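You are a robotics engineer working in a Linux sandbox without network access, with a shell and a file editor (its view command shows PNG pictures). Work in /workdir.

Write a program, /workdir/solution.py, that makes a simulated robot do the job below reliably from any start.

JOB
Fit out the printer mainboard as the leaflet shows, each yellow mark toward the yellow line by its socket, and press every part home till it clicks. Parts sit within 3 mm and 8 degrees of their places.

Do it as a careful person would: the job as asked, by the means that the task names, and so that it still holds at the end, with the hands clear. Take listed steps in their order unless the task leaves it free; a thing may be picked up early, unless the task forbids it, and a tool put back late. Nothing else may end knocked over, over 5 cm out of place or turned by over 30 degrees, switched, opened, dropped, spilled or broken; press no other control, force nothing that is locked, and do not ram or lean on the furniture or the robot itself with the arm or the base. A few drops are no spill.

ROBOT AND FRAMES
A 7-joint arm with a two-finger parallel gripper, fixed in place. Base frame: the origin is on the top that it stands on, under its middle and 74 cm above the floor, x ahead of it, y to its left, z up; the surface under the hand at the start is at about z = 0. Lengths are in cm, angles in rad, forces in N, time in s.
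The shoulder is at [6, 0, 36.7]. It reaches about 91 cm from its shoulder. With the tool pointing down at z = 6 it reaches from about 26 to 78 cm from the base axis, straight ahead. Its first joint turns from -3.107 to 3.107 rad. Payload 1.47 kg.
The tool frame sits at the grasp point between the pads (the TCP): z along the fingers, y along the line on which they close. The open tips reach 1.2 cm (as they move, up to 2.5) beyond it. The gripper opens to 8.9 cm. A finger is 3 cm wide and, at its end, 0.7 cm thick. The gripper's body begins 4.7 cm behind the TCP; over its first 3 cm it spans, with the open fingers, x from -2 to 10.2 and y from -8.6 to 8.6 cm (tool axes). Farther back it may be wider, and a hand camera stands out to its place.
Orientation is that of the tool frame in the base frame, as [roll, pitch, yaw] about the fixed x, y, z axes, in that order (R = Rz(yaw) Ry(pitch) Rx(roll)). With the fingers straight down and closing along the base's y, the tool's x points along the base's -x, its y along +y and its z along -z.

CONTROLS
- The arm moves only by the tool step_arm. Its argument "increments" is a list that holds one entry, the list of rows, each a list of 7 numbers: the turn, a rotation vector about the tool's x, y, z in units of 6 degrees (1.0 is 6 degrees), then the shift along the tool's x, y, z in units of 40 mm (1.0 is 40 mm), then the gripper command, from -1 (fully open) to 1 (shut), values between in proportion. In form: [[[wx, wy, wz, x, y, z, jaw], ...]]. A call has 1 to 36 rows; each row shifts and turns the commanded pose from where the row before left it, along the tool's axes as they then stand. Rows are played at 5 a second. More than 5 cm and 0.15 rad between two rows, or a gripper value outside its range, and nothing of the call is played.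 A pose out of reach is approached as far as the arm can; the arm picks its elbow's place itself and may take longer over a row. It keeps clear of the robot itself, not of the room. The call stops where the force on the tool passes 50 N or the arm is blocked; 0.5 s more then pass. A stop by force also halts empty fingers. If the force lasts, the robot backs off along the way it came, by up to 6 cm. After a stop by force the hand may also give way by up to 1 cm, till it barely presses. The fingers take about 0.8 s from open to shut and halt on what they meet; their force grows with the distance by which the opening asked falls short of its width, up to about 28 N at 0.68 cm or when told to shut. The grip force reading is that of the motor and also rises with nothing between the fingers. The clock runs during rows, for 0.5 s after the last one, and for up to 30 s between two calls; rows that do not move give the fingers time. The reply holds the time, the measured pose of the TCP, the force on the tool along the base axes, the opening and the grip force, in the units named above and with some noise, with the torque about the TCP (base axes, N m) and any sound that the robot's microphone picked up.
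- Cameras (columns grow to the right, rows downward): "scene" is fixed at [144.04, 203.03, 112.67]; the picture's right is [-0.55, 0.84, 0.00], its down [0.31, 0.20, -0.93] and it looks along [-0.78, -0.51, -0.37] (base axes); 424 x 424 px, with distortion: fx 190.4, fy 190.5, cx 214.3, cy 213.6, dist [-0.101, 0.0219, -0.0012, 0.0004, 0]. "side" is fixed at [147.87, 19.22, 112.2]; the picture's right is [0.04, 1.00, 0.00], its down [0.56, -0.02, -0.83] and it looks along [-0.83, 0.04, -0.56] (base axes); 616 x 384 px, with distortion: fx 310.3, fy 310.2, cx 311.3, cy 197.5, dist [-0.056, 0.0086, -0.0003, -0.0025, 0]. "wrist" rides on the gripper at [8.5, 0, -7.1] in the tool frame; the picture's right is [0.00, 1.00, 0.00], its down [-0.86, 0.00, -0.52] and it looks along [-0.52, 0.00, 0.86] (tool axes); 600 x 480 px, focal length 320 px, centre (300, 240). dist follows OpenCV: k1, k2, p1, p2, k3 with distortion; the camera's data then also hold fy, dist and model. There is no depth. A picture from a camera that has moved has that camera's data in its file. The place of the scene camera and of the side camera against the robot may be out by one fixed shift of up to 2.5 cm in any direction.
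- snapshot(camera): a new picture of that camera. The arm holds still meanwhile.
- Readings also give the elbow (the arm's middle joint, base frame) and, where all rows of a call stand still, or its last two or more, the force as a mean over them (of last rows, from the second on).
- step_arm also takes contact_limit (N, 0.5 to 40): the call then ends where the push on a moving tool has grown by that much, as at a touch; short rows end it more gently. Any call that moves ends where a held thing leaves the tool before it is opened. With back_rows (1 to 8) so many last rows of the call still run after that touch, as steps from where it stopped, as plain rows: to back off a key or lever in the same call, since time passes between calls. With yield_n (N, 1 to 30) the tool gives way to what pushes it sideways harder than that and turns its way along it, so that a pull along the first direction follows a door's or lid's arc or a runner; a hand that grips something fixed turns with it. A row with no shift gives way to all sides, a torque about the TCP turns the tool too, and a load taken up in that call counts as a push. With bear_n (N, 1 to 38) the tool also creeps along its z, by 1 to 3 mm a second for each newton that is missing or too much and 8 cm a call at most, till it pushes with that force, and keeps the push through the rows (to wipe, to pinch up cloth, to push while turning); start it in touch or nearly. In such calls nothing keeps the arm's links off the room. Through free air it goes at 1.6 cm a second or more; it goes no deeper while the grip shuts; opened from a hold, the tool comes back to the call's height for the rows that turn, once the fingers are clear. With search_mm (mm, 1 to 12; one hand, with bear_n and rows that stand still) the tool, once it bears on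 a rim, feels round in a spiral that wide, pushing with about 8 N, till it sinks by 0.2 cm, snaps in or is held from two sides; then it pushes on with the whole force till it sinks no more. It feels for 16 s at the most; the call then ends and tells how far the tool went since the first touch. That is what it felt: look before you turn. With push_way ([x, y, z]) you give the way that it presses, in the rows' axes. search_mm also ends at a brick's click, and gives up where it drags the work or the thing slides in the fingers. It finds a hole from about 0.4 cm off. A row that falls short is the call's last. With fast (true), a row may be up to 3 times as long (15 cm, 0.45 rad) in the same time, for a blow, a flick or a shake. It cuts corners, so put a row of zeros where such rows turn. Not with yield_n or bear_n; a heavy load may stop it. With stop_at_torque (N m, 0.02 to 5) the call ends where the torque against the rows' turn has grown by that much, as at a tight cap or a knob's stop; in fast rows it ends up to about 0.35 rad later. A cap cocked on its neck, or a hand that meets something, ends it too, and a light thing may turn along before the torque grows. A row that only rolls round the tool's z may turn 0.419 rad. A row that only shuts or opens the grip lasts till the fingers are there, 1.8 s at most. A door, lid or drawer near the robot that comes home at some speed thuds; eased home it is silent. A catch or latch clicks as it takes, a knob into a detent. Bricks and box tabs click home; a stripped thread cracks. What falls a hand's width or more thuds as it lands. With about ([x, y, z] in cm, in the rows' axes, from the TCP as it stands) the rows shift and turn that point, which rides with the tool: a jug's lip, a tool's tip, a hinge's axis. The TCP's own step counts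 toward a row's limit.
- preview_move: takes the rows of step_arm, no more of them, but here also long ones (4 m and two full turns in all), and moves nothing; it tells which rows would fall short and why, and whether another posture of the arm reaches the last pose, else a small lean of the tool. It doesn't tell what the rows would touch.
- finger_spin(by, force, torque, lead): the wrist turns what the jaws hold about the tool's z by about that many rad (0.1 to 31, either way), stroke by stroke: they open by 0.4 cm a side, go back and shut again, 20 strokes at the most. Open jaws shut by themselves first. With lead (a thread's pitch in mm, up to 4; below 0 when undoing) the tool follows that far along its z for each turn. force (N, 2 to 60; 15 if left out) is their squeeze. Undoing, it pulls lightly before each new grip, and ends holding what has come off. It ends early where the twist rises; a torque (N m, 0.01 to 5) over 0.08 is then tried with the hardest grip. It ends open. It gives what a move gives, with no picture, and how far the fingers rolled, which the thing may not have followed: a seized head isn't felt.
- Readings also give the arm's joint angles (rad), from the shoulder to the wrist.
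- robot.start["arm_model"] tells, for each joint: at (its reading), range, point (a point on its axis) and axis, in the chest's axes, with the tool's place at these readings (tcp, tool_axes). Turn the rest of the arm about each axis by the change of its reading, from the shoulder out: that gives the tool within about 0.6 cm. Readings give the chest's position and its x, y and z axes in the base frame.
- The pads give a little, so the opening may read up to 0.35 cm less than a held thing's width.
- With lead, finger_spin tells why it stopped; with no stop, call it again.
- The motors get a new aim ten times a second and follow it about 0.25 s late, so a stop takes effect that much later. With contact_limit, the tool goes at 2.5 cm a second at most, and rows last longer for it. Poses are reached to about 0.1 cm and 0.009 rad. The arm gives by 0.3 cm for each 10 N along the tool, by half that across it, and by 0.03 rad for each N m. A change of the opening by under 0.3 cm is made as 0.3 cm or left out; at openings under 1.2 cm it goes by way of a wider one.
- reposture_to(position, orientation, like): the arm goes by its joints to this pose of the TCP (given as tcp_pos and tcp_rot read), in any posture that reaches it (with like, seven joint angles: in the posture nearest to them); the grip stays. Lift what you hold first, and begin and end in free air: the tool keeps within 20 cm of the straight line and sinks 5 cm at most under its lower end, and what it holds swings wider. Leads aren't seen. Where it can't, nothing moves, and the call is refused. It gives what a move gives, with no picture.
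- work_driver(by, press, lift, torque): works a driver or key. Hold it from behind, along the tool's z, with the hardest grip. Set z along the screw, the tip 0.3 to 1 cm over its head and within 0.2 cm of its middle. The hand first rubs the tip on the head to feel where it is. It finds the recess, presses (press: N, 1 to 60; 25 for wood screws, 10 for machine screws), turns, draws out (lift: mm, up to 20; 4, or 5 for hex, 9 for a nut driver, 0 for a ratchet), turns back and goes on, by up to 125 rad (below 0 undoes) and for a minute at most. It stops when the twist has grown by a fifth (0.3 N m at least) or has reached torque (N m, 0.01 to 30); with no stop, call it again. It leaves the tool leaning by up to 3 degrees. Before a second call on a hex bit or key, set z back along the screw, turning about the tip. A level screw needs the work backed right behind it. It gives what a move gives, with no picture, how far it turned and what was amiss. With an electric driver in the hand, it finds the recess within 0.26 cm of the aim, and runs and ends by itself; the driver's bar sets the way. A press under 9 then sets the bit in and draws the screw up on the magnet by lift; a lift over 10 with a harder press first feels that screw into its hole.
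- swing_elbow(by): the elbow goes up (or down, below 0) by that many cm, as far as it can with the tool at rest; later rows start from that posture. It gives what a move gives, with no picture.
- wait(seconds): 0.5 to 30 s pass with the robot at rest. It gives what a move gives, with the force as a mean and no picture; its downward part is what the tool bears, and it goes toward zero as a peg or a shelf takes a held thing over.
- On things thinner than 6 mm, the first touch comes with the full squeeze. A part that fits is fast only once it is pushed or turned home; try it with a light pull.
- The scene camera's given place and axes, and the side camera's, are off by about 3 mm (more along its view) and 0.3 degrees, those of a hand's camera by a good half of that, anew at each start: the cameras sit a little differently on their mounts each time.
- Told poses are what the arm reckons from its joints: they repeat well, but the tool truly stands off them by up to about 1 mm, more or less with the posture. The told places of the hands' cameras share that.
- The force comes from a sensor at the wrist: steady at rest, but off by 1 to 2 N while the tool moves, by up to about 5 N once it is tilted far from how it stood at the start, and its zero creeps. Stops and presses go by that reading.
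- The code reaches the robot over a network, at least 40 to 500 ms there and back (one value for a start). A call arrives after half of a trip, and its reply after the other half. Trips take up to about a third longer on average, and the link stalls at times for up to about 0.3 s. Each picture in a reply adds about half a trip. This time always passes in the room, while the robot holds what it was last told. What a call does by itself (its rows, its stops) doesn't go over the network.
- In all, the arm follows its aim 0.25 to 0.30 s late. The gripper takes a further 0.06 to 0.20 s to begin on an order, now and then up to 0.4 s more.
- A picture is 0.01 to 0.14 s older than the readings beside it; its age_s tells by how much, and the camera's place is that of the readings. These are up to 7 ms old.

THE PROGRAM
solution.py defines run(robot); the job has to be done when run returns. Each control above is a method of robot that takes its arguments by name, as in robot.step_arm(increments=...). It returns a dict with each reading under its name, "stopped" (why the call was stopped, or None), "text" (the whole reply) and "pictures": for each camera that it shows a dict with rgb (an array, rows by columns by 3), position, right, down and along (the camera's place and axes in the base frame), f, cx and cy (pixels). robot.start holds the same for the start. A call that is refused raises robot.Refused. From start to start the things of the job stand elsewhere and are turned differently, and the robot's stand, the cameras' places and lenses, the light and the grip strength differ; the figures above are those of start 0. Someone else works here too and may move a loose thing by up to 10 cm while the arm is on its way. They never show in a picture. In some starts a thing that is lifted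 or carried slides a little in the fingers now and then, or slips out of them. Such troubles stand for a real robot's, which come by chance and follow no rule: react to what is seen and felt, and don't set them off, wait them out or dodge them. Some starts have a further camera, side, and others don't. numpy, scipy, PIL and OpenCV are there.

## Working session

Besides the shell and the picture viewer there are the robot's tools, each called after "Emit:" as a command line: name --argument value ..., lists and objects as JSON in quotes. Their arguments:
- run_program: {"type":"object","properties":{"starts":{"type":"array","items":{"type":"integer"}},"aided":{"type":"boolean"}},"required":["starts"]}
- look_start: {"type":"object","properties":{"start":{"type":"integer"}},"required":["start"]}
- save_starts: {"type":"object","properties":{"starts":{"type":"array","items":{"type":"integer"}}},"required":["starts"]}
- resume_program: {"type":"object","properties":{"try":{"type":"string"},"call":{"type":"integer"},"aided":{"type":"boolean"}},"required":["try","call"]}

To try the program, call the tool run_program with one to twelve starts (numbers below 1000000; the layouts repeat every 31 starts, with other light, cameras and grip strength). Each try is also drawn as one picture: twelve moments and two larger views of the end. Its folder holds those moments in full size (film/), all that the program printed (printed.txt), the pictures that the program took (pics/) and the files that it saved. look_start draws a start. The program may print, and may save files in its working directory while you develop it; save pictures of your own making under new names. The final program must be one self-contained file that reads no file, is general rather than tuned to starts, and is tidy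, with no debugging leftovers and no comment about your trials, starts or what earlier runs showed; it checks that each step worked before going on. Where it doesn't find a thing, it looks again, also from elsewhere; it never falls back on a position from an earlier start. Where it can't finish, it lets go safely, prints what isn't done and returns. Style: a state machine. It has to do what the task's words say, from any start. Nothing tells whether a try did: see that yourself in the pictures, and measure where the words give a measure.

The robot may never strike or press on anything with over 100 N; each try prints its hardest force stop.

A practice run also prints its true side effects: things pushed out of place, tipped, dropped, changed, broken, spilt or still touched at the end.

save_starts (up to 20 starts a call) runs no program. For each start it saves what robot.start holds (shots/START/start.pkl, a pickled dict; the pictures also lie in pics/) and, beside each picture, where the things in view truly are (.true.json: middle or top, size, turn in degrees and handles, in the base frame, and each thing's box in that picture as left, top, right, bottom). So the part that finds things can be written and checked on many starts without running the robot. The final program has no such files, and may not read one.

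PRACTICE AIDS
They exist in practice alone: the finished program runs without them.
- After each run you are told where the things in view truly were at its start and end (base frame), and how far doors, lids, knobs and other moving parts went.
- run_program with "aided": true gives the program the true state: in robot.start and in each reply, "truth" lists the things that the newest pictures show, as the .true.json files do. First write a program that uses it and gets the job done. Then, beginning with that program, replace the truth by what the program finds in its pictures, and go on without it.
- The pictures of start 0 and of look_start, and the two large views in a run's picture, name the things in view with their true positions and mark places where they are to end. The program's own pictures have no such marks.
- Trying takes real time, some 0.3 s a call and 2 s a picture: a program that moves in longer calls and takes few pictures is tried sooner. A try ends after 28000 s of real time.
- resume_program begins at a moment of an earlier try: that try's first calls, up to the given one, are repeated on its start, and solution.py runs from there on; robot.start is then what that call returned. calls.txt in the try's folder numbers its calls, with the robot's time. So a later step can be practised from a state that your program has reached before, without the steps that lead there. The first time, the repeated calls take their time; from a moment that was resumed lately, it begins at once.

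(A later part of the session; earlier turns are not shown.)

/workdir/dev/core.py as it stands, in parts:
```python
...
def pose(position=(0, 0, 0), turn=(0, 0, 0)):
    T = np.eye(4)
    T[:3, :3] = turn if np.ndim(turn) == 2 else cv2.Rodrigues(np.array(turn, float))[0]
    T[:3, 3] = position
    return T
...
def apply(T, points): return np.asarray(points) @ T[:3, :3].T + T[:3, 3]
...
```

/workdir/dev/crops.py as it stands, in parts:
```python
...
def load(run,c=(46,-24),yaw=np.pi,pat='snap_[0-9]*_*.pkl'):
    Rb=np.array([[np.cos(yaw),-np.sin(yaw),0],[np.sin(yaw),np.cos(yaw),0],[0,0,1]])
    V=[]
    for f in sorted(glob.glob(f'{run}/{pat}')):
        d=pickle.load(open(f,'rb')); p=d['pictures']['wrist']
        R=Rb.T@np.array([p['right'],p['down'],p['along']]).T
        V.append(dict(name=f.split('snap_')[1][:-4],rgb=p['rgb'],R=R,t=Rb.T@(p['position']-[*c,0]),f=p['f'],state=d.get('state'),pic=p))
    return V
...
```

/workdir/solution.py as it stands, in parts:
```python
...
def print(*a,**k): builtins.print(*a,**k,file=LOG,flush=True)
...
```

View /tmp/m.png

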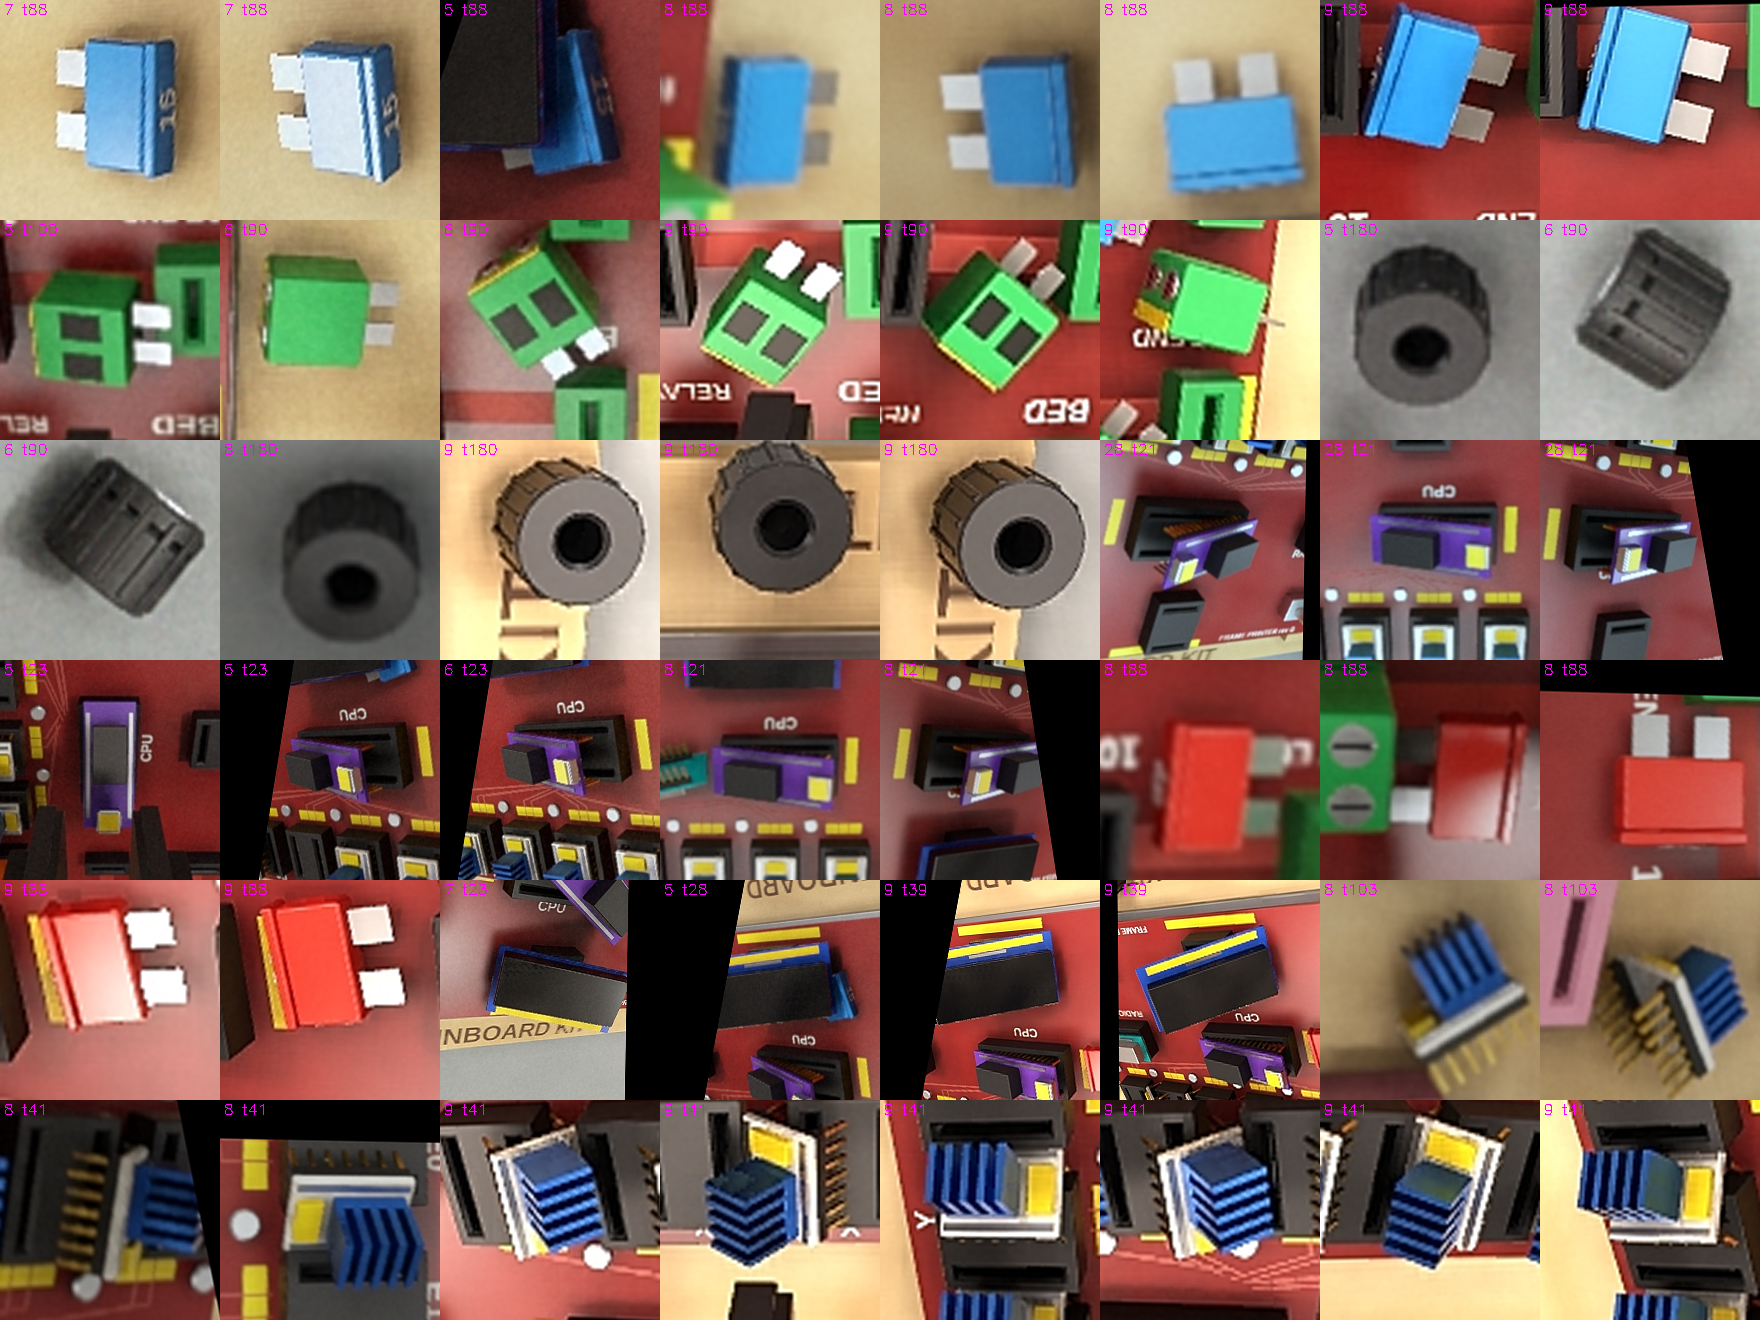

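```bash
cd /workdir; ls runs/008_start28/film | head -20; python3 - <<'E'
import pickle,json,glob,collections,numpy as np,cv2,sys
sys.path.insert(0,'dev')
from core import *
def ortho(d,B,c,z,half=2.,n=280):
    p=d['pictures']['wrist']; R=np.array([p['right'],p['down'],p['along']]).T
    g=(np.arange(n)+.5)/n*2*half-half; X,Y=np.meshgrid(g+c[0],-g+c[1]); P=apply(B,np.dstack([X,Y,X*0+z]))
    q=(P-p['position'])@R; u=q[...,:2]/q[...,2:]*p['f']+(299.5,239.5)
    m=u[n//2,n//2]
    if not(40<m[0]<560 and 30<m[1]<250): return 1e9,None
    im=cv2.remap(p['rgb'][:,:,::-1],u[...,0].astype('f'),u[...,1].astype('f'),cv2.INTER_CUBIC)
    im=(255*(im/255)**.7).astype(np.uint8)
    for k in range(0,n,35): im[k,:6]=im[:6,k]=(255,0,0)
    dd=P[n//2,n//2]-p['position']
    return np.linalg.norm(dd)**2/abs(dd[2]),im
fs=glob.glob('runs/008_start3/snap_*.pkl'); D=[pickle.load(open(f,'rb')) for f in fs]
ims=[]
def Bof(d):
    t=[t for t in d['truth'] if t['name']=='printer mainboard']
    return pose((*t[0]['centre'][:2],0),(0,0,np.pi)) if t else pose((41,-29,0),(0,0,np.pi))
for c,z,late in [((-21.8,8.5),2.43,1),((-21.8,-5.5),2.43,1),((-27.6,1.5),2.43,2),((19,-5.5),2.43,2),((16,1.5),2.43,1),((16,8.5),2.43,1),((-5.8,4.4),3.38,0),((-5.8,0),3.38,0),((-9.4,4.4),3.38,0),((.8,-4.6),3.38,0),((7.4,0),3.38,0),((7.8,-4.4),3.2,0)]:
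    S=[d for d in D if (d['state']['clock']<36 if late==0 else d['state']['clock']>(262 if late==1 else 350))]
    r=min((ortho(d,Bof(d),c,z) for d in S),key=lambda r:r[0])[1]
    ims.append(r if r is not None else np.zeros((280,280,3),np.uint8))
a=np.vstack([np.hstack(ims[:6]),np.hstack(ims[6:])])
f=sorted(glob.glob('runs/008_start28/film/*'))
b=[cv2.imread(x) for x in (f[5],f[-1])]; print([x.shape for x in b])
b=np.hstack([cv2.resize(x,(840,630)) for x in b])
cv2.imwrite('/tmp/m.png',np.vstack([a,b]))
E
```

```text
00_0s.png
01_18s.png
02_36s.png
03_72s.png
04_90s.png
05_110s.png
06_144s.png
07_173s.png
08_204s.png
09_258s.png
10_305s.png
11_353s.pngTraceback (most recent call last):
  File "<stdin>", line 22, in <module>
ValueError: min() iterable argument is empty
```

View /tmp/m.png

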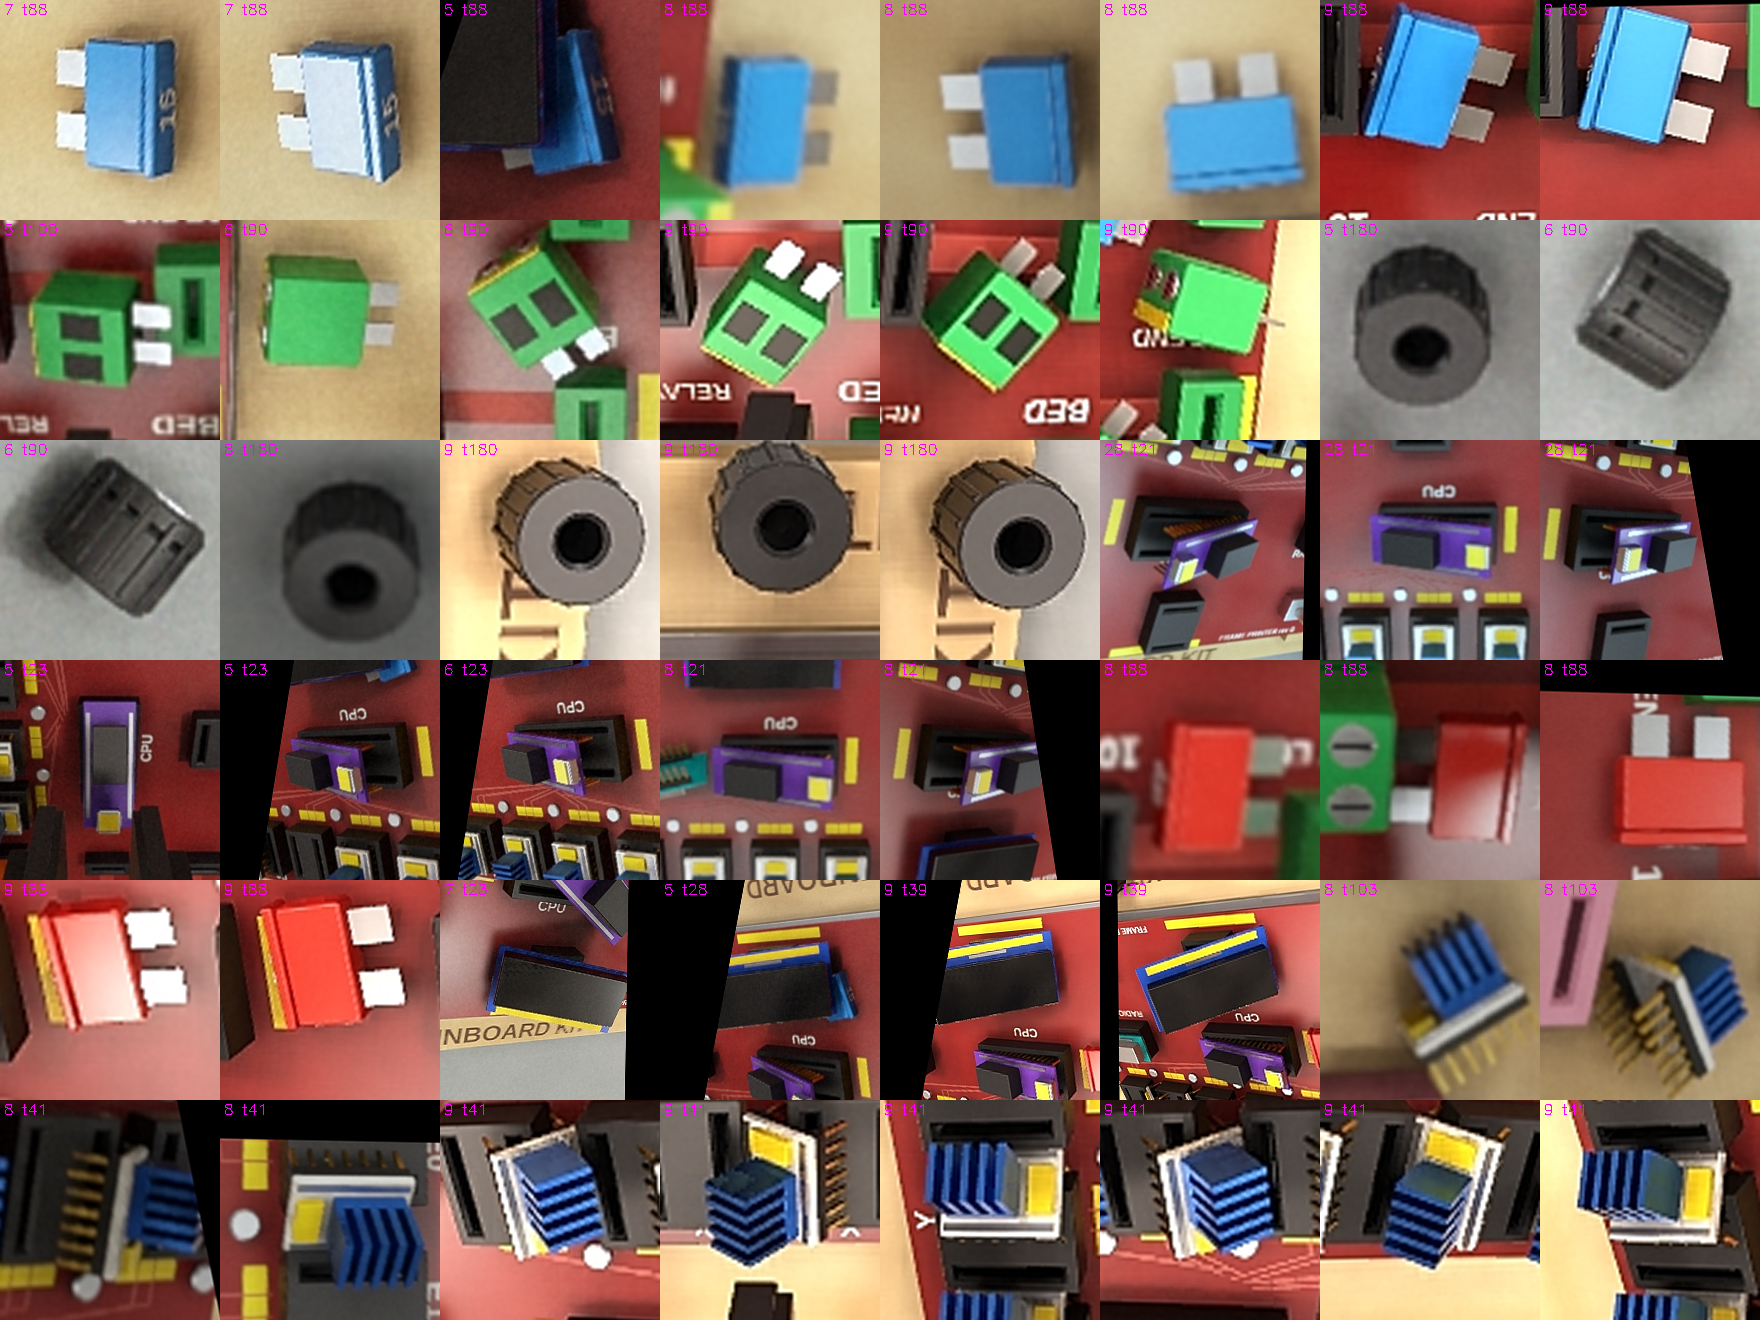

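```bash
cd /workdir; rm -f /tmp/m.png; python3 - <<'E'
import pickle,json,glob,collections,numpy as np,cv2,sys
sys.path.insert(0,'dev')
from core import *
def ortho(d,B,c,z,half=2.,n=240):
    p=d['pictures']['wrist']; R=np.array([p['right'],p['down'],p['along']]).T
    g=(np.arange(n)+.5)/n*2*half-half; X,Y=np.meshgrid(g+c[0],-g+c[1]); P=apply(B,np.dstack([X,Y,X*0+z]))
    q=(P-p['position'])@R; u=q[...,:2]/q[...,2:]*p['f']+(299.5,239.5)
    m=u[n//2,n//2]
    if not(30<m[0]<570 and 30<m[1]<(260 if abs(m[0]-300)<130 else 380)): return 1e9,None
    im=cv2.remap(p['rgb'][:,:,::-1],u[...,0].astype('f'),u[...,1].astype('f'),cv2.INTER_CUBIC)
    im=(255*(im/255)**.7).astype(np.uint8)
    for k in range(0,n,30): im[k,:6]=im[:6,k]=(255,0,0)
    dd=P[n//2,n//2]-p['position']
    return np.linalg.norm(dd)**2/abs(dd[2]),im
fs=glob.glob('runs/008_start3/snap_*.pkl'); D=[pickle.load(open(f,'rb')) for f in fs]
ims=[]
def Bof(d):
    t=[t for t in d['truth'] if t['name']=='printer mainboard']
    return pose((*t[0]['centre'][:2],0),(0,0,np.pi)) if t else pose((41,-29,0),(0,0,np.pi))
end=max(d['state']['clock'] for d in D)
for c,z,late in [((-21.8,8.5),2.43,50),((-21.8,-5.5),2.43,262),((-27.6,1.5),2.43,end-25),((19,-5.5),2.43,end-1),((16,1.5),2.43,190),((16,8.5),2.43,65),((-5.8,4.4),3.38,0),((-5.8,0),3.38,0),((-9.4,4.4),3.38,0),((.8,-4.6),3.38,0),((7.4,0),3.38,0),((7.8,-4.4),3.2,0)]:
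    S=[d for d in D if (d['state']['clock']<36 if late==0 else d['state']['clock']>late)]
    r=min((ortho(d,Bof(d),c,z) for d in S),key=lambda r:r[0])[1]
    ims.append(r if r is not None else np.zeros((240,240,3),np.uint8))
a=np.vstack([np.hstack(ims[:6]),np.hstack(ims[6:])])
f=sorted(glob.glob('runs/008_start28/film/*'))
b=[cv2.imread(x) for x in (f[5],f[-1])]; print([x.shape for x in b])
b=np.hstack([cv2.resize(x,(720,540)) for x in b])
cv2.imwrite('/tmp/m.png',np.vstack([a,b]))
E
```

```text
[(400, 640, 3), (400, 640, 3)]
```

View /tmp/m.png

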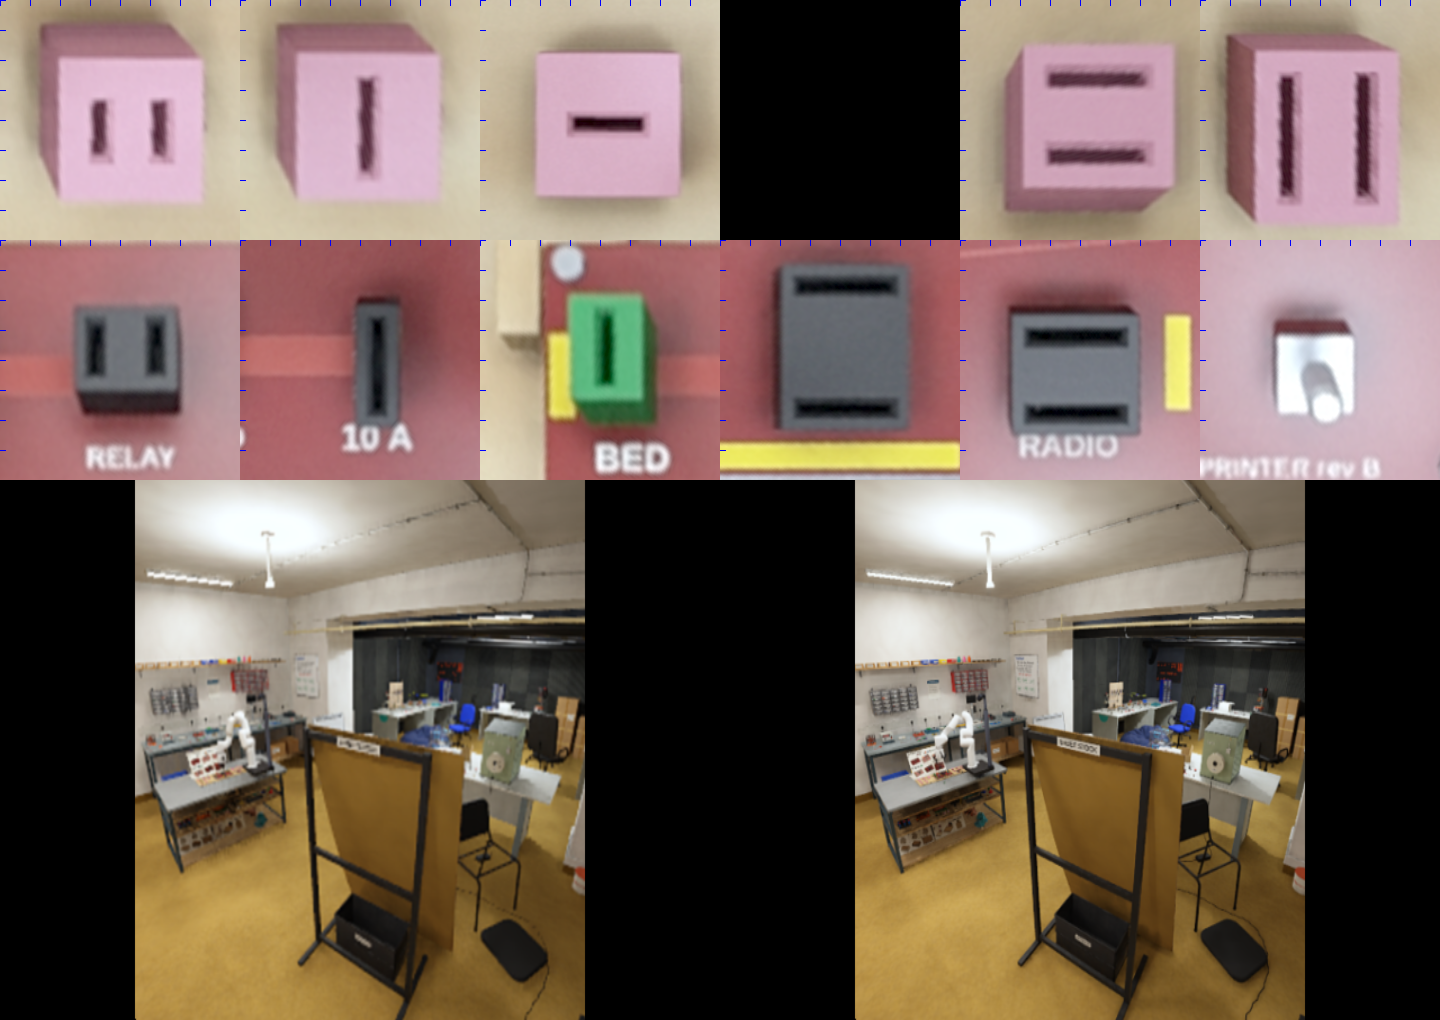

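```bash
mkdir -p /workdir/src; cd /workdir; cat > src/a_head.py <<'E'
"""Fits out the printer mainboard: each part is found, gripped, set into its socket and pressed home.

Lengths are in cm, angles in rad, forces in N. A pose is a 4 x 4 matrix. The kit's frame lies on
the table under the mainboard's middle, x along its long side and y toward the driver sockets.
A part's frame lies in the face that rests on its socket, turned as the kit's once it is fitted.
"""
from dataclasses import dataclass, field
from functools import cached_property, lru_cache
from itertools import product

import cv2
import numpy as np
from scipy.spatial.transform import Rotation

UP = np.array([0.0, 0.0, 1.0])
SIDES = (1, -1)


# ---------------------------------------------------------------- geometry

def pose(position=(0, 0, 0), turn=(0, 0, 0)):
    """A pose from a position and a rotation vector or matrix."""
    T = np.eye(4)
    T[:3, :3] = turn if np.ndim(turn) == 2 else Rotation.from_rotvec(np.array(turn)).as_matrix()
    T[:3, 3] = position
    return T


def level(x, y, z, yaw=0.0):
    return pose((x, y, z), (0, 0, yaw))


def inverse(T):
    return pose(-T[:3, :3].T @ T[:3, 3], T[:3, :3].T)


def apply(T, points):
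    return np.asarray(points) @ T[:3, :3].T + T[:3, 3]


def raised(T, height):
    return pose(T[:3, 3] + height * UP, T[:3, :3])


def twist(T):
    """A pose's position and rotation vector, as six numbers."""
    return np.r_[T[:3, 3], Rotation.from_matrix(T[:3, :3]).as_rotvec()]


def heading(T):
    return np.arctan2(T[1, 0], T[0, 0])


def tilt(T):
    """The angle between a frame's z axis and the upright."""
    return np.arccos(np.clip(T[2, 2], -1, 1))


def distance(A, B):
    return np.linalg.norm(A[:3, 3] - B[:3, 3])


def unit(v):
    return v / np.maximum(np.linalg.norm(v, axis=-1, keepdims=True), 1e-9)


def wrap(angle):
    return (angle + np.pi) % (2 * np.pi) - np.pi


def circle(count):
    return np.arange(count) * 2 * np.pi / count


def grid(*ticks):
    return np.stack(np.meshgrid(*ticks, indexing="ij"), -1).reshape(-1, len(ticks))


def cells(count):
    """The middles of about that many equal cells between -1 and 1."""
    count = max(1, round(count))
    return (np.arange(count) + 0.5) / count * 2 - 1


E
cat > src/b_model.py <<'E'
# ---------------------------------------------------------------- what the things look like

# Hue and its play in degrees, then the ranges of saturation and of brightness.
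PAINTS = {
    "table": (0, 180, 0.00, 0.10, 0.30, 0.80),
    "wood": (38, 6, 0.22, 0.52, 0.40, 1.30),
    "foam": (345, 9, 0.20, 0.50, 0.35, 1.10),
    "board": (359, 7, 0.15, 0.78, 0.25, 0.75),
    "black": (0, 180, 0.00, 0.25, 0.04, 0.36),
    "hole": (0, 180, 0.00, 1.00, 0.00, 0.08),
    "steel": (0, 180, 0.00, 0.20, 0.45, 1.30),
    "yellow": (52, 6, 0.45, 0.90, 0.45, 1.30),
    "gold": (36, 8, 0.50, 0.90, 0.20, 0.80),
    "green": (128, 18, 0.40, 0.90, 0.15, 0.85),
    "orange": (21, 6, 0.55, 0.95, 0.35, 1.30),
    "red": (2, 6, 0.55, 0.90, 0.70, 1.30),
    "blue": (207, 8, 0.35, 0.90, 0.35, 1.10),
    "fins": (216, 10, 0.45, 0.95, 0.08, 0.70),
    "navy": (224, 9, 0.45, 0.90, 0.20, 0.80),
    "purple": (272, 14, 0.35, 0.85, 0.15, 0.80),
    "teal": (176, 14, 0.40, 0.90, 0.20, 0.80),
}
PAINT = {name: index for index, name in enumerate(PAINTS)}
WOOD_RGB = np.array([210, 182, 132])


def box(paint, x, y, length, width, foot, top):
    return PAINT[paint], False, (x, y, (foot + top) / 2), (length / 2, width / 2, (top - foot) / 2)


def disc(paint, x, y, width, foot, top):
    return PAINT[paint], True, (x, y, (foot + top) / 2), (width / 2, width / 2, (top - foot) / 2)


class Shape:
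    """A rigid thing made of painted boxes and upright cylinders."""

    BEARINGS = unit(np.array([p for p in grid(*[range(-2, 3)] * 3) if abs(p).max() == 2]))

    def __init__(self, blocks, grain=0.1):
        self.paint, self.round, self.middle, self.half = (np.array(c) for c in zip(*blocks))
        self.corners = self.middle[:, None] + self.half[:, None] * grid(SIDES, SIDES, SIDES)
        self.low, self.high = self.corners.min((0, 1)), self.corners.max((0, 1))
        self.centre = (self.low + self.high) / 2
        self.radius = np.linalg.norm(self.high - self.centre)
        self.grain = grain

    @cached_property
    def surface(self):
        """Points all over the outside, each with its normal, its paint and its share of area."""
        patches = []
        for paint, is_round, middle, half in zip(self.paint, self.round, self.middle, self.half):
            ticks = [cells(2 * h / self.grain) for h in half]
            faces = []
            for axis, side in product([2] if is_round else range(3), SIDES):
                spots = grid(*[[side] if i == axis else ticks[i] for i in range(3)])
                area = 4 * half.prod() / half[axis] / len(spots)
                spots = spots[np.hypot(*spots.T[:2]) < (1 if is_round else 2)]
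                faces.append((spots, spots * np.eye(3)[axis], area))
            if is_round:
                around, height = grid(circle(round(6.3 * half[0] / self.grain) + 1), ticks[2]).T
                spots = np.column_stack([np.cos(around), np.sin(around), height])
                faces.append((spots, spots * (1, 1, 0), 4 * np.pi * half[0] * half[2] / len(spots)))
            patches += [(middle + half * spots, normals, [paint] * len(spots), [area] * len(spots))
                        for spots, normals, area in faces]
        points, normals, paints, areas = (np.concatenate(c) for c in zip(*patches))
        off = np.abs((points + 0.005 * normals)[:, None] - self.middle) / self.half
        buried = ((off.max(2) < 1) & (~self.round | (np.hypot(off[..., 0], off[..., 1]) < 1))).any(1)
        return points[~buried], normals[~buried], paints[~buried], areas[~buried]

    @cached_property
    def probes(self):
        """Some surface points, their paints, and the area that each shows from each bearing."""
        points, normals, paints, areas = self.surface
        areas = areas * (paints != PAINT["gold"])
        count = int(300 + 100 * self.radius)
        shares = (np.arange(count) + np.random.default_rng(0).random(count)) / count
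        chosen = np.searchsorted(np.cumsum(areas) / areas.sum(), shares)
        points, normals, shown = points[chosen], normals[chosen], []
        for bearing in self.BEARINGS:
            eye = self.centre + 200 * bearing
            unhidden = self.cast(eye, points - eye)[0] > 0.9999
            shown.append(unhidden * np.maximum(normals @ bearing, 0) * areas.sum() / count)
        return points.astype(np.float32), paints[chosen], np.array(shown, np.float32)

    @cached_property
    def rims(self):
        """Points along the blocks' edges, each with the edge's direction."""
        points, tangents = [], []
        for is_round, middle, half in zip(self.round, self.middle, self.half):
            levels = SIDES if half[2] > 0.03 else (1,)
            if is_round:
                around, height = grid(circle(int(4 + 35 * half[0])), levels).T
                points.append(middle + half * np.column_stack([np.cos(around), np.sin(around), height]))
                tangents.append(np.column_stack([-np.sin(around), np.cos(around), 0 * around]))
                continue
            for axis in np.flatnonzero(half > 0.07):
                ticks = [SIDES, SIDES, levels]
                ticks[axis] = 0.9 * cells(min(2 * half[axis] / (0.1 + self.grain / 2), 40))
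                points.append(middle + half * grid(*ticks))
                tangents.append(np.tile(np.eye(3)[axis], (len(points[-1]), 1)))
        return np.vstack(points), np.vstack(tangents)

    def edges(self, eye):
        """The rims, and the cylinders' outlines as they are seen from eye."""
        points, tangents = ([column] for column in self.rims)
        for k in np.flatnonzero(self.round & (self.half[:, 2] > 0.2)):
            x, y = eye[:2] - self.middle[k, :2]
            spread = np.arccos(self.half[k, 0] / max(np.hypot(x, y), self.half[k, 0]))
            around, height = grid(np.arctan2(y, x) + spread * np.array(SIDES), 0.9 * cells(8)).T
            outline = np.column_stack([np.cos(around), np.sin(around), height])
            points.append(self.middle[k] + self.half[k] * outline)
            tangents.append(np.tile(UP, (len(around), 1)))
        return np.vstack(points), np.vstack(tangents)

    def meet(self, k, eye, rays):
        """After how many of their lengths the rays (x, y and z arrays) meet block k, else inf."""
        middle, half = (self.middle[k] - eye).tolist(), self.half[k].tolist()
        slabs = [(middle[i] / rays[i], half[i] / np.abs(rays[i]))
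                 for i in ([2] if self.round[k] else range(3))]
        if self.round[k]:
            flat = rays[0] ** 2 + rays[1] ** 2
            closest = (middle[0] * rays[0] + middle[1] * rays[1]) / flat
            room = half[0] ** 2 - sum((closest * rays[i] - middle[i]) ** 2 for i in (0, 1))
            slabs.append((closest, np.sign(room) * np.sqrt(np.abs(room) / flat)))
        near = np.max([mid - span for mid, span in slabs], 0)
        far = np.min([mid + span for mid, span in slabs], 0)
        return np.where((near < far) & (near > 0), near, np.inf)

    def cast(self, eye, rays):
        """Where the rays first meet the shape, and which paint they meet."""
        rays = np.ascontiguousarray(rays.T) + 1e-12
        depths = np.array([self.meet(k, eye, rays) for k in range(len(self.paint))])
        return depths.min(0), self.paint[depths.argmin(0)]


WOOD_TOP, BOARD_TOP, FOAM_TOP, SEAT = 1.4, 2.5, 2.43, 3.38


def module(paint, length, width, pins, fittings):
    """A small circuit board on two rows of pins; pins gives one row's x, y, length and width."""
    x, y, dx, dy = pins
    rows = [box("gold", side * x, side * y, dx, dy, -0.6, 0) for side in SIDES]
    rows += [box("black", side * x, side * y, dx + 0.18, dy + 0.18, 0, 0.21) for side in SIDES]
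    return Shape([box(paint, 0, 0, length, width, 0.21, 0.37)] + rows + fittings)


def fuse(paint):
    blades = [box("steel", 0, side * 0.46, 0.07, 0.52, -0.55, 0) for side in SIDES]
    return Shape([box(paint, 0, 0, 0.46, 1.8, 0, 1.1), box(paint, 0, 0, 0.56, 1.9, 1.1, 1.3)] + blades)


@dataclass(eq=False)
class Kind:
    name: str
    shape: Shape
    paint: str              # the paint by which it is spotted
    sockets: list           # x and y on the kit
    foam: tuple             # length and width of the foam pad that it comes in
    crown: tuple            # where to press on it
    turns: int = 1          # in how many ways round it fits
    stands: bool = True     # whether it stands upright on a flat top
    seat: float = SEAT
    stroke: float = 0.6     # how far it sinks from the socket's mouth till it is home


# In the leaflet's order.
KINDS = [
    Kind("relay", Shape([box("orange", 0, 0, 1.53, 1.87, 0, 1.53)] + [
        box("steel", side * 0.5, 0, 0.08, 0.75, -0.55, 0) for side in SIDES]),
        "orange", [(-5.8, 4.4)], (2.38, 2.38), (0, 0, 1.53), turns=2, stroke=0.55),
    Kind("stepper driver", module("steel", 1.51, 2.02, (0.63, 0, 0.07, 1.84), [
        box("yellow", 0, -0.71, 0.83, 0.46, 0.37, 0.54), box("fins", 0, 0.28, 0.93, 1.25, 0.37, 1.54)]),
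        "fins", [(-2.4 + 2.8 * k, 4.6) for k in range(5)], (2.38, 2.88), (0, 0.1, 1.54)),
    Kind("radio module", module("teal", 2.79, 1.64, (0, 0.63, 1.4, 0.07), [
        box("steel", -0.4, 0, 1.44, 1.01, 0.37, 0.95), box("yellow", 1.06, 0, 0.62, 1.31, 0.37, 0.39)]),
        "teal", [(7.4, 0)], (2.49, 2.39), (-0.1, 0, 0.95)),
    Kind("processor module", module("purple", 4.56, 1.78, (0, 0.76, 3.65, 0.07), [
        box("black", 0.49, 0, 1.97, 1.14, 0.37, 1.16), box("steel", -1.96, 0, 0.73, 0.72, 0.37, 0.84),
        box("yellow", -1.96, 0, 0.57, 0.72, 0.84, 0.86)] + [
        box("steel", 0, side * 0.76, 3.8, 0.12, 0.37, 0.39) for side in SIDES]),
        "purple", [(0.2, 0)], (4.78, 2.61), (0.1, 0, 1.16)),
    Kind("blue fuse", fuse("blue"), "blue", [(-5.8, -4.4)], (2.38, 2.38), (0, 0, 1.3),
         turns=2, stands=False, stroke=0.55),
    Kind("red fuse", fuse("red"), "red", [(-5.8, 0)], (2.38, 2.38), (0, 0, 1.3),
         turns=2, stands=False, stroke=0.55),
    Kind("menu wheel", Shape([
        disc("black", 0, 0, 1.8, 0, 1.48), disc("steel", 0, 0, 1.41, 1.48, 1.52),
        disc("hole", 0, 0, 0.7, -0.01, 0)]),
        "black", [(7.8, -4.4)], None, (0, 0, 1.52), turns=24, seat=3.2, stroke=1.0),
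    Kind("screen module", module("navy", 5.37, 2.95, (0, 1.02, 1.4, 0.07), [
        box("black", 0, 0.34, 4.94, 2.23, 0.37, 0.9), box("yellow", 0, -1.28, 4.64, 0.33, 0.37, 0.39)]),
        "black", [(0.8, -4.6)], (2.48, 3.15), (0, 0, 0.9)),
    Kind("terminal plug", Shape([
        box("green", 0, 0, 1.18, 1.46, 0, 1.67), box("yellow", -0.44, 0, 0.3, 1.38, 1.67, 1.69)] + [
        block for y in (0.38, -0.38) for block in (
            disc("steel", 0.14, y, 0.53, 1.67, 1.69), box("black", -0.59, y, 0.02, 0.52, 0.35, 1.0),
            box("steel", 0, 0.85 * y, 0.08, 0.4, -0.55, 0))]),
        "green", [(-9.4, 4.4), (-9.4, 0), (-9.4, -4.4)], (2.38, 2.38), (0, 0, 1.69),
        stands=False, stroke=0.55),
]


def kit_shape():
    """The wooden kit board with the bare mainboard on it."""
    blocks = [box("wood", 0, 1.5, 62, 22, 0, WOOD_TOP), box("table", 0, 0, 22, 14, WOOD_TOP, 1.65),
              box("board", 0, 0, 21.56, 13.55, BOARD_TOP - 0.16, BOARD_TOP),
              box("steel", 7.8, -4.4, 1.25, 1.25, BOARD_TOP, 3.17), disc("steel", 7.8, -4.4, 0.6, 3.17, 4.15)]
    housings = {  # paint, length and width; the yellow line's offset, length and width
        "relay": ("black", 1.74, 1.41, None),
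        "stepper driver": ("black", 2.02, 2.52, (0, -1.7, 1.42, 0.42)),
        "radio module": ("black", 2.14, 2.02, (1.91, 0, 0.42, 1.63)),
        "processor module": ("black", 4.43, 2.26, (-2.8, 0, 0.42, 1.82)),
        "blue fuse": ("black", 0.74, 2.05, None),
        "red fuse": ("black", 0.74, 2.05, None),
        "screen module": ("black", 2.14, 2.77, (0, -1.86, 4.43, 0.42)),
        "terminal plug": ("green", 1.21, 1.71, (-1.06, 0, 0.42, 1.42))}
    for kind in KINDS:
        for x, y in kind.sockets if kind.name in housings else ():
            paint, length, width, line = housings[kind.name]
            blocks.append(box(paint, x, y, length, width, BOARD_TOP, SEAT))
            if line:
                blocks.append(box("yellow", x + line[0], y + line[1], *line[2:], BOARD_TOP, 2.51))
            if kind.name == "stepper driver":
                blocks.append(disc("steel", x + 1.355, 2.7, 0.43, BOARD_TOP, 2.77))
    for a, b in product(SIDES, SIDES):
        blocks += [disc("steel", a * 10.33, b * 6.33, 0.45, BOARD_TOP, 2.67),
                   box("wood", a * 11.55, b * 6.65, 0.7, 2.5, WOOD_TOP, BOARD_TOP),
                   box("wood", a * 10.3, b * 7.55, 1.8, 0.7, WOOD_TOP, BOARD_TOP)]
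    return Shape(blocks, grain=0.4)


KIT = kit_shape()


@lru_cache(None)
def foam_shape(kind):
    return Shape([box("foam", 0, 0, *kind.foam, WOOD_TOP - FOAM_TOP, 0)])


def fingertip(opening):
    """How far the fingers reach beyond the TCP."""
    return np.sqrt(5.3 ** 2 - (opening / 2 - 1) ** 2) - 2.75


def hand_shape(opening):
    """The fingers and their knuckles in the tool frame, as far as they hide things."""
    tip, inner = fingertip(opening), opening / 2
    return Shape([block for side in SIDES for block in (
        box("black", 0, side * (inner + 0.6), 3, 1.3, tip - 5, tip),
        box("black", 0, side * (inner + 1.6), 3.4, 3.0, tip - 8, tip - 3.6),
        box("black", 0, side * (inner + 2.6), 3.4, 5.0, tip - 9, tip - 5.2))])


E
cat > /tmp/t.py <<'E'
import sys,pickle,time
exec(open('src/a_head.py').read()+open('src/b_model.py').read())
for k in KINDS:
    t=time.time(); s=k.shape; print(k.name,len(s.surface[0]),s.surface[3].sum().round(1),s.probes[2].sum(1).mean().round(1),len(s.rims[0]),round(time.time()-t,2))
t=time.time(); print(len(KIT.surface[0]),len(KIT.probes[0]),len(KIT.rims[0]),len(KIT.paint),time.time()-t)
d=pickle.load(open('runs/008_start8/snap_high.pkl','rb')); p=d['pictures']['wrist']; R=np.array([p['right'],p['down'],p['along']]).T
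for px in [(187,383),(376,399),(347,465),(193,460),(210,455),(301,413),(268,413)]:
    r=R@np.r_[(np.array(px)-(300,240))/p['f'],1]; print(px,(p['position']+r*(10-p['position'][2])/r[2]).round(1))
E
python3 /tmp/t.py
```

```text
relay 1808 17.9 4.3 200 0.01
stepper driver 1968 19.8 3.0 480 0.02
radio module 1936 19.0 3.0 450 0.02
processor module 3914 37.5 5.3 902 0.04
blue fuse 1000 9.6 2.3 216 0.01
red fuse 1000 9.6 2.3 216 0.01
menu wheel 1455 13.8 3.4 114 0.01
screen module 4766 46.8 9.7 718 0.03
terminal plug 1515 13.7 3.3 276 0.03
23308 3595 2740 47 0.397158145904541
(187, 383) [13.3 20.9 10. ]
(376, 399) [ 13.7 -13.   10. ]
(347, 465) [-10.8 -13.2  10. ]
(193, 460) [-13.4  20.4  10. ]
(210, 455) [-10.8  16.7  10. ]
(301, 413) [ 7.3 -0.1 10. ]
(268, 413) [ 6.4  6.  10. ]
```

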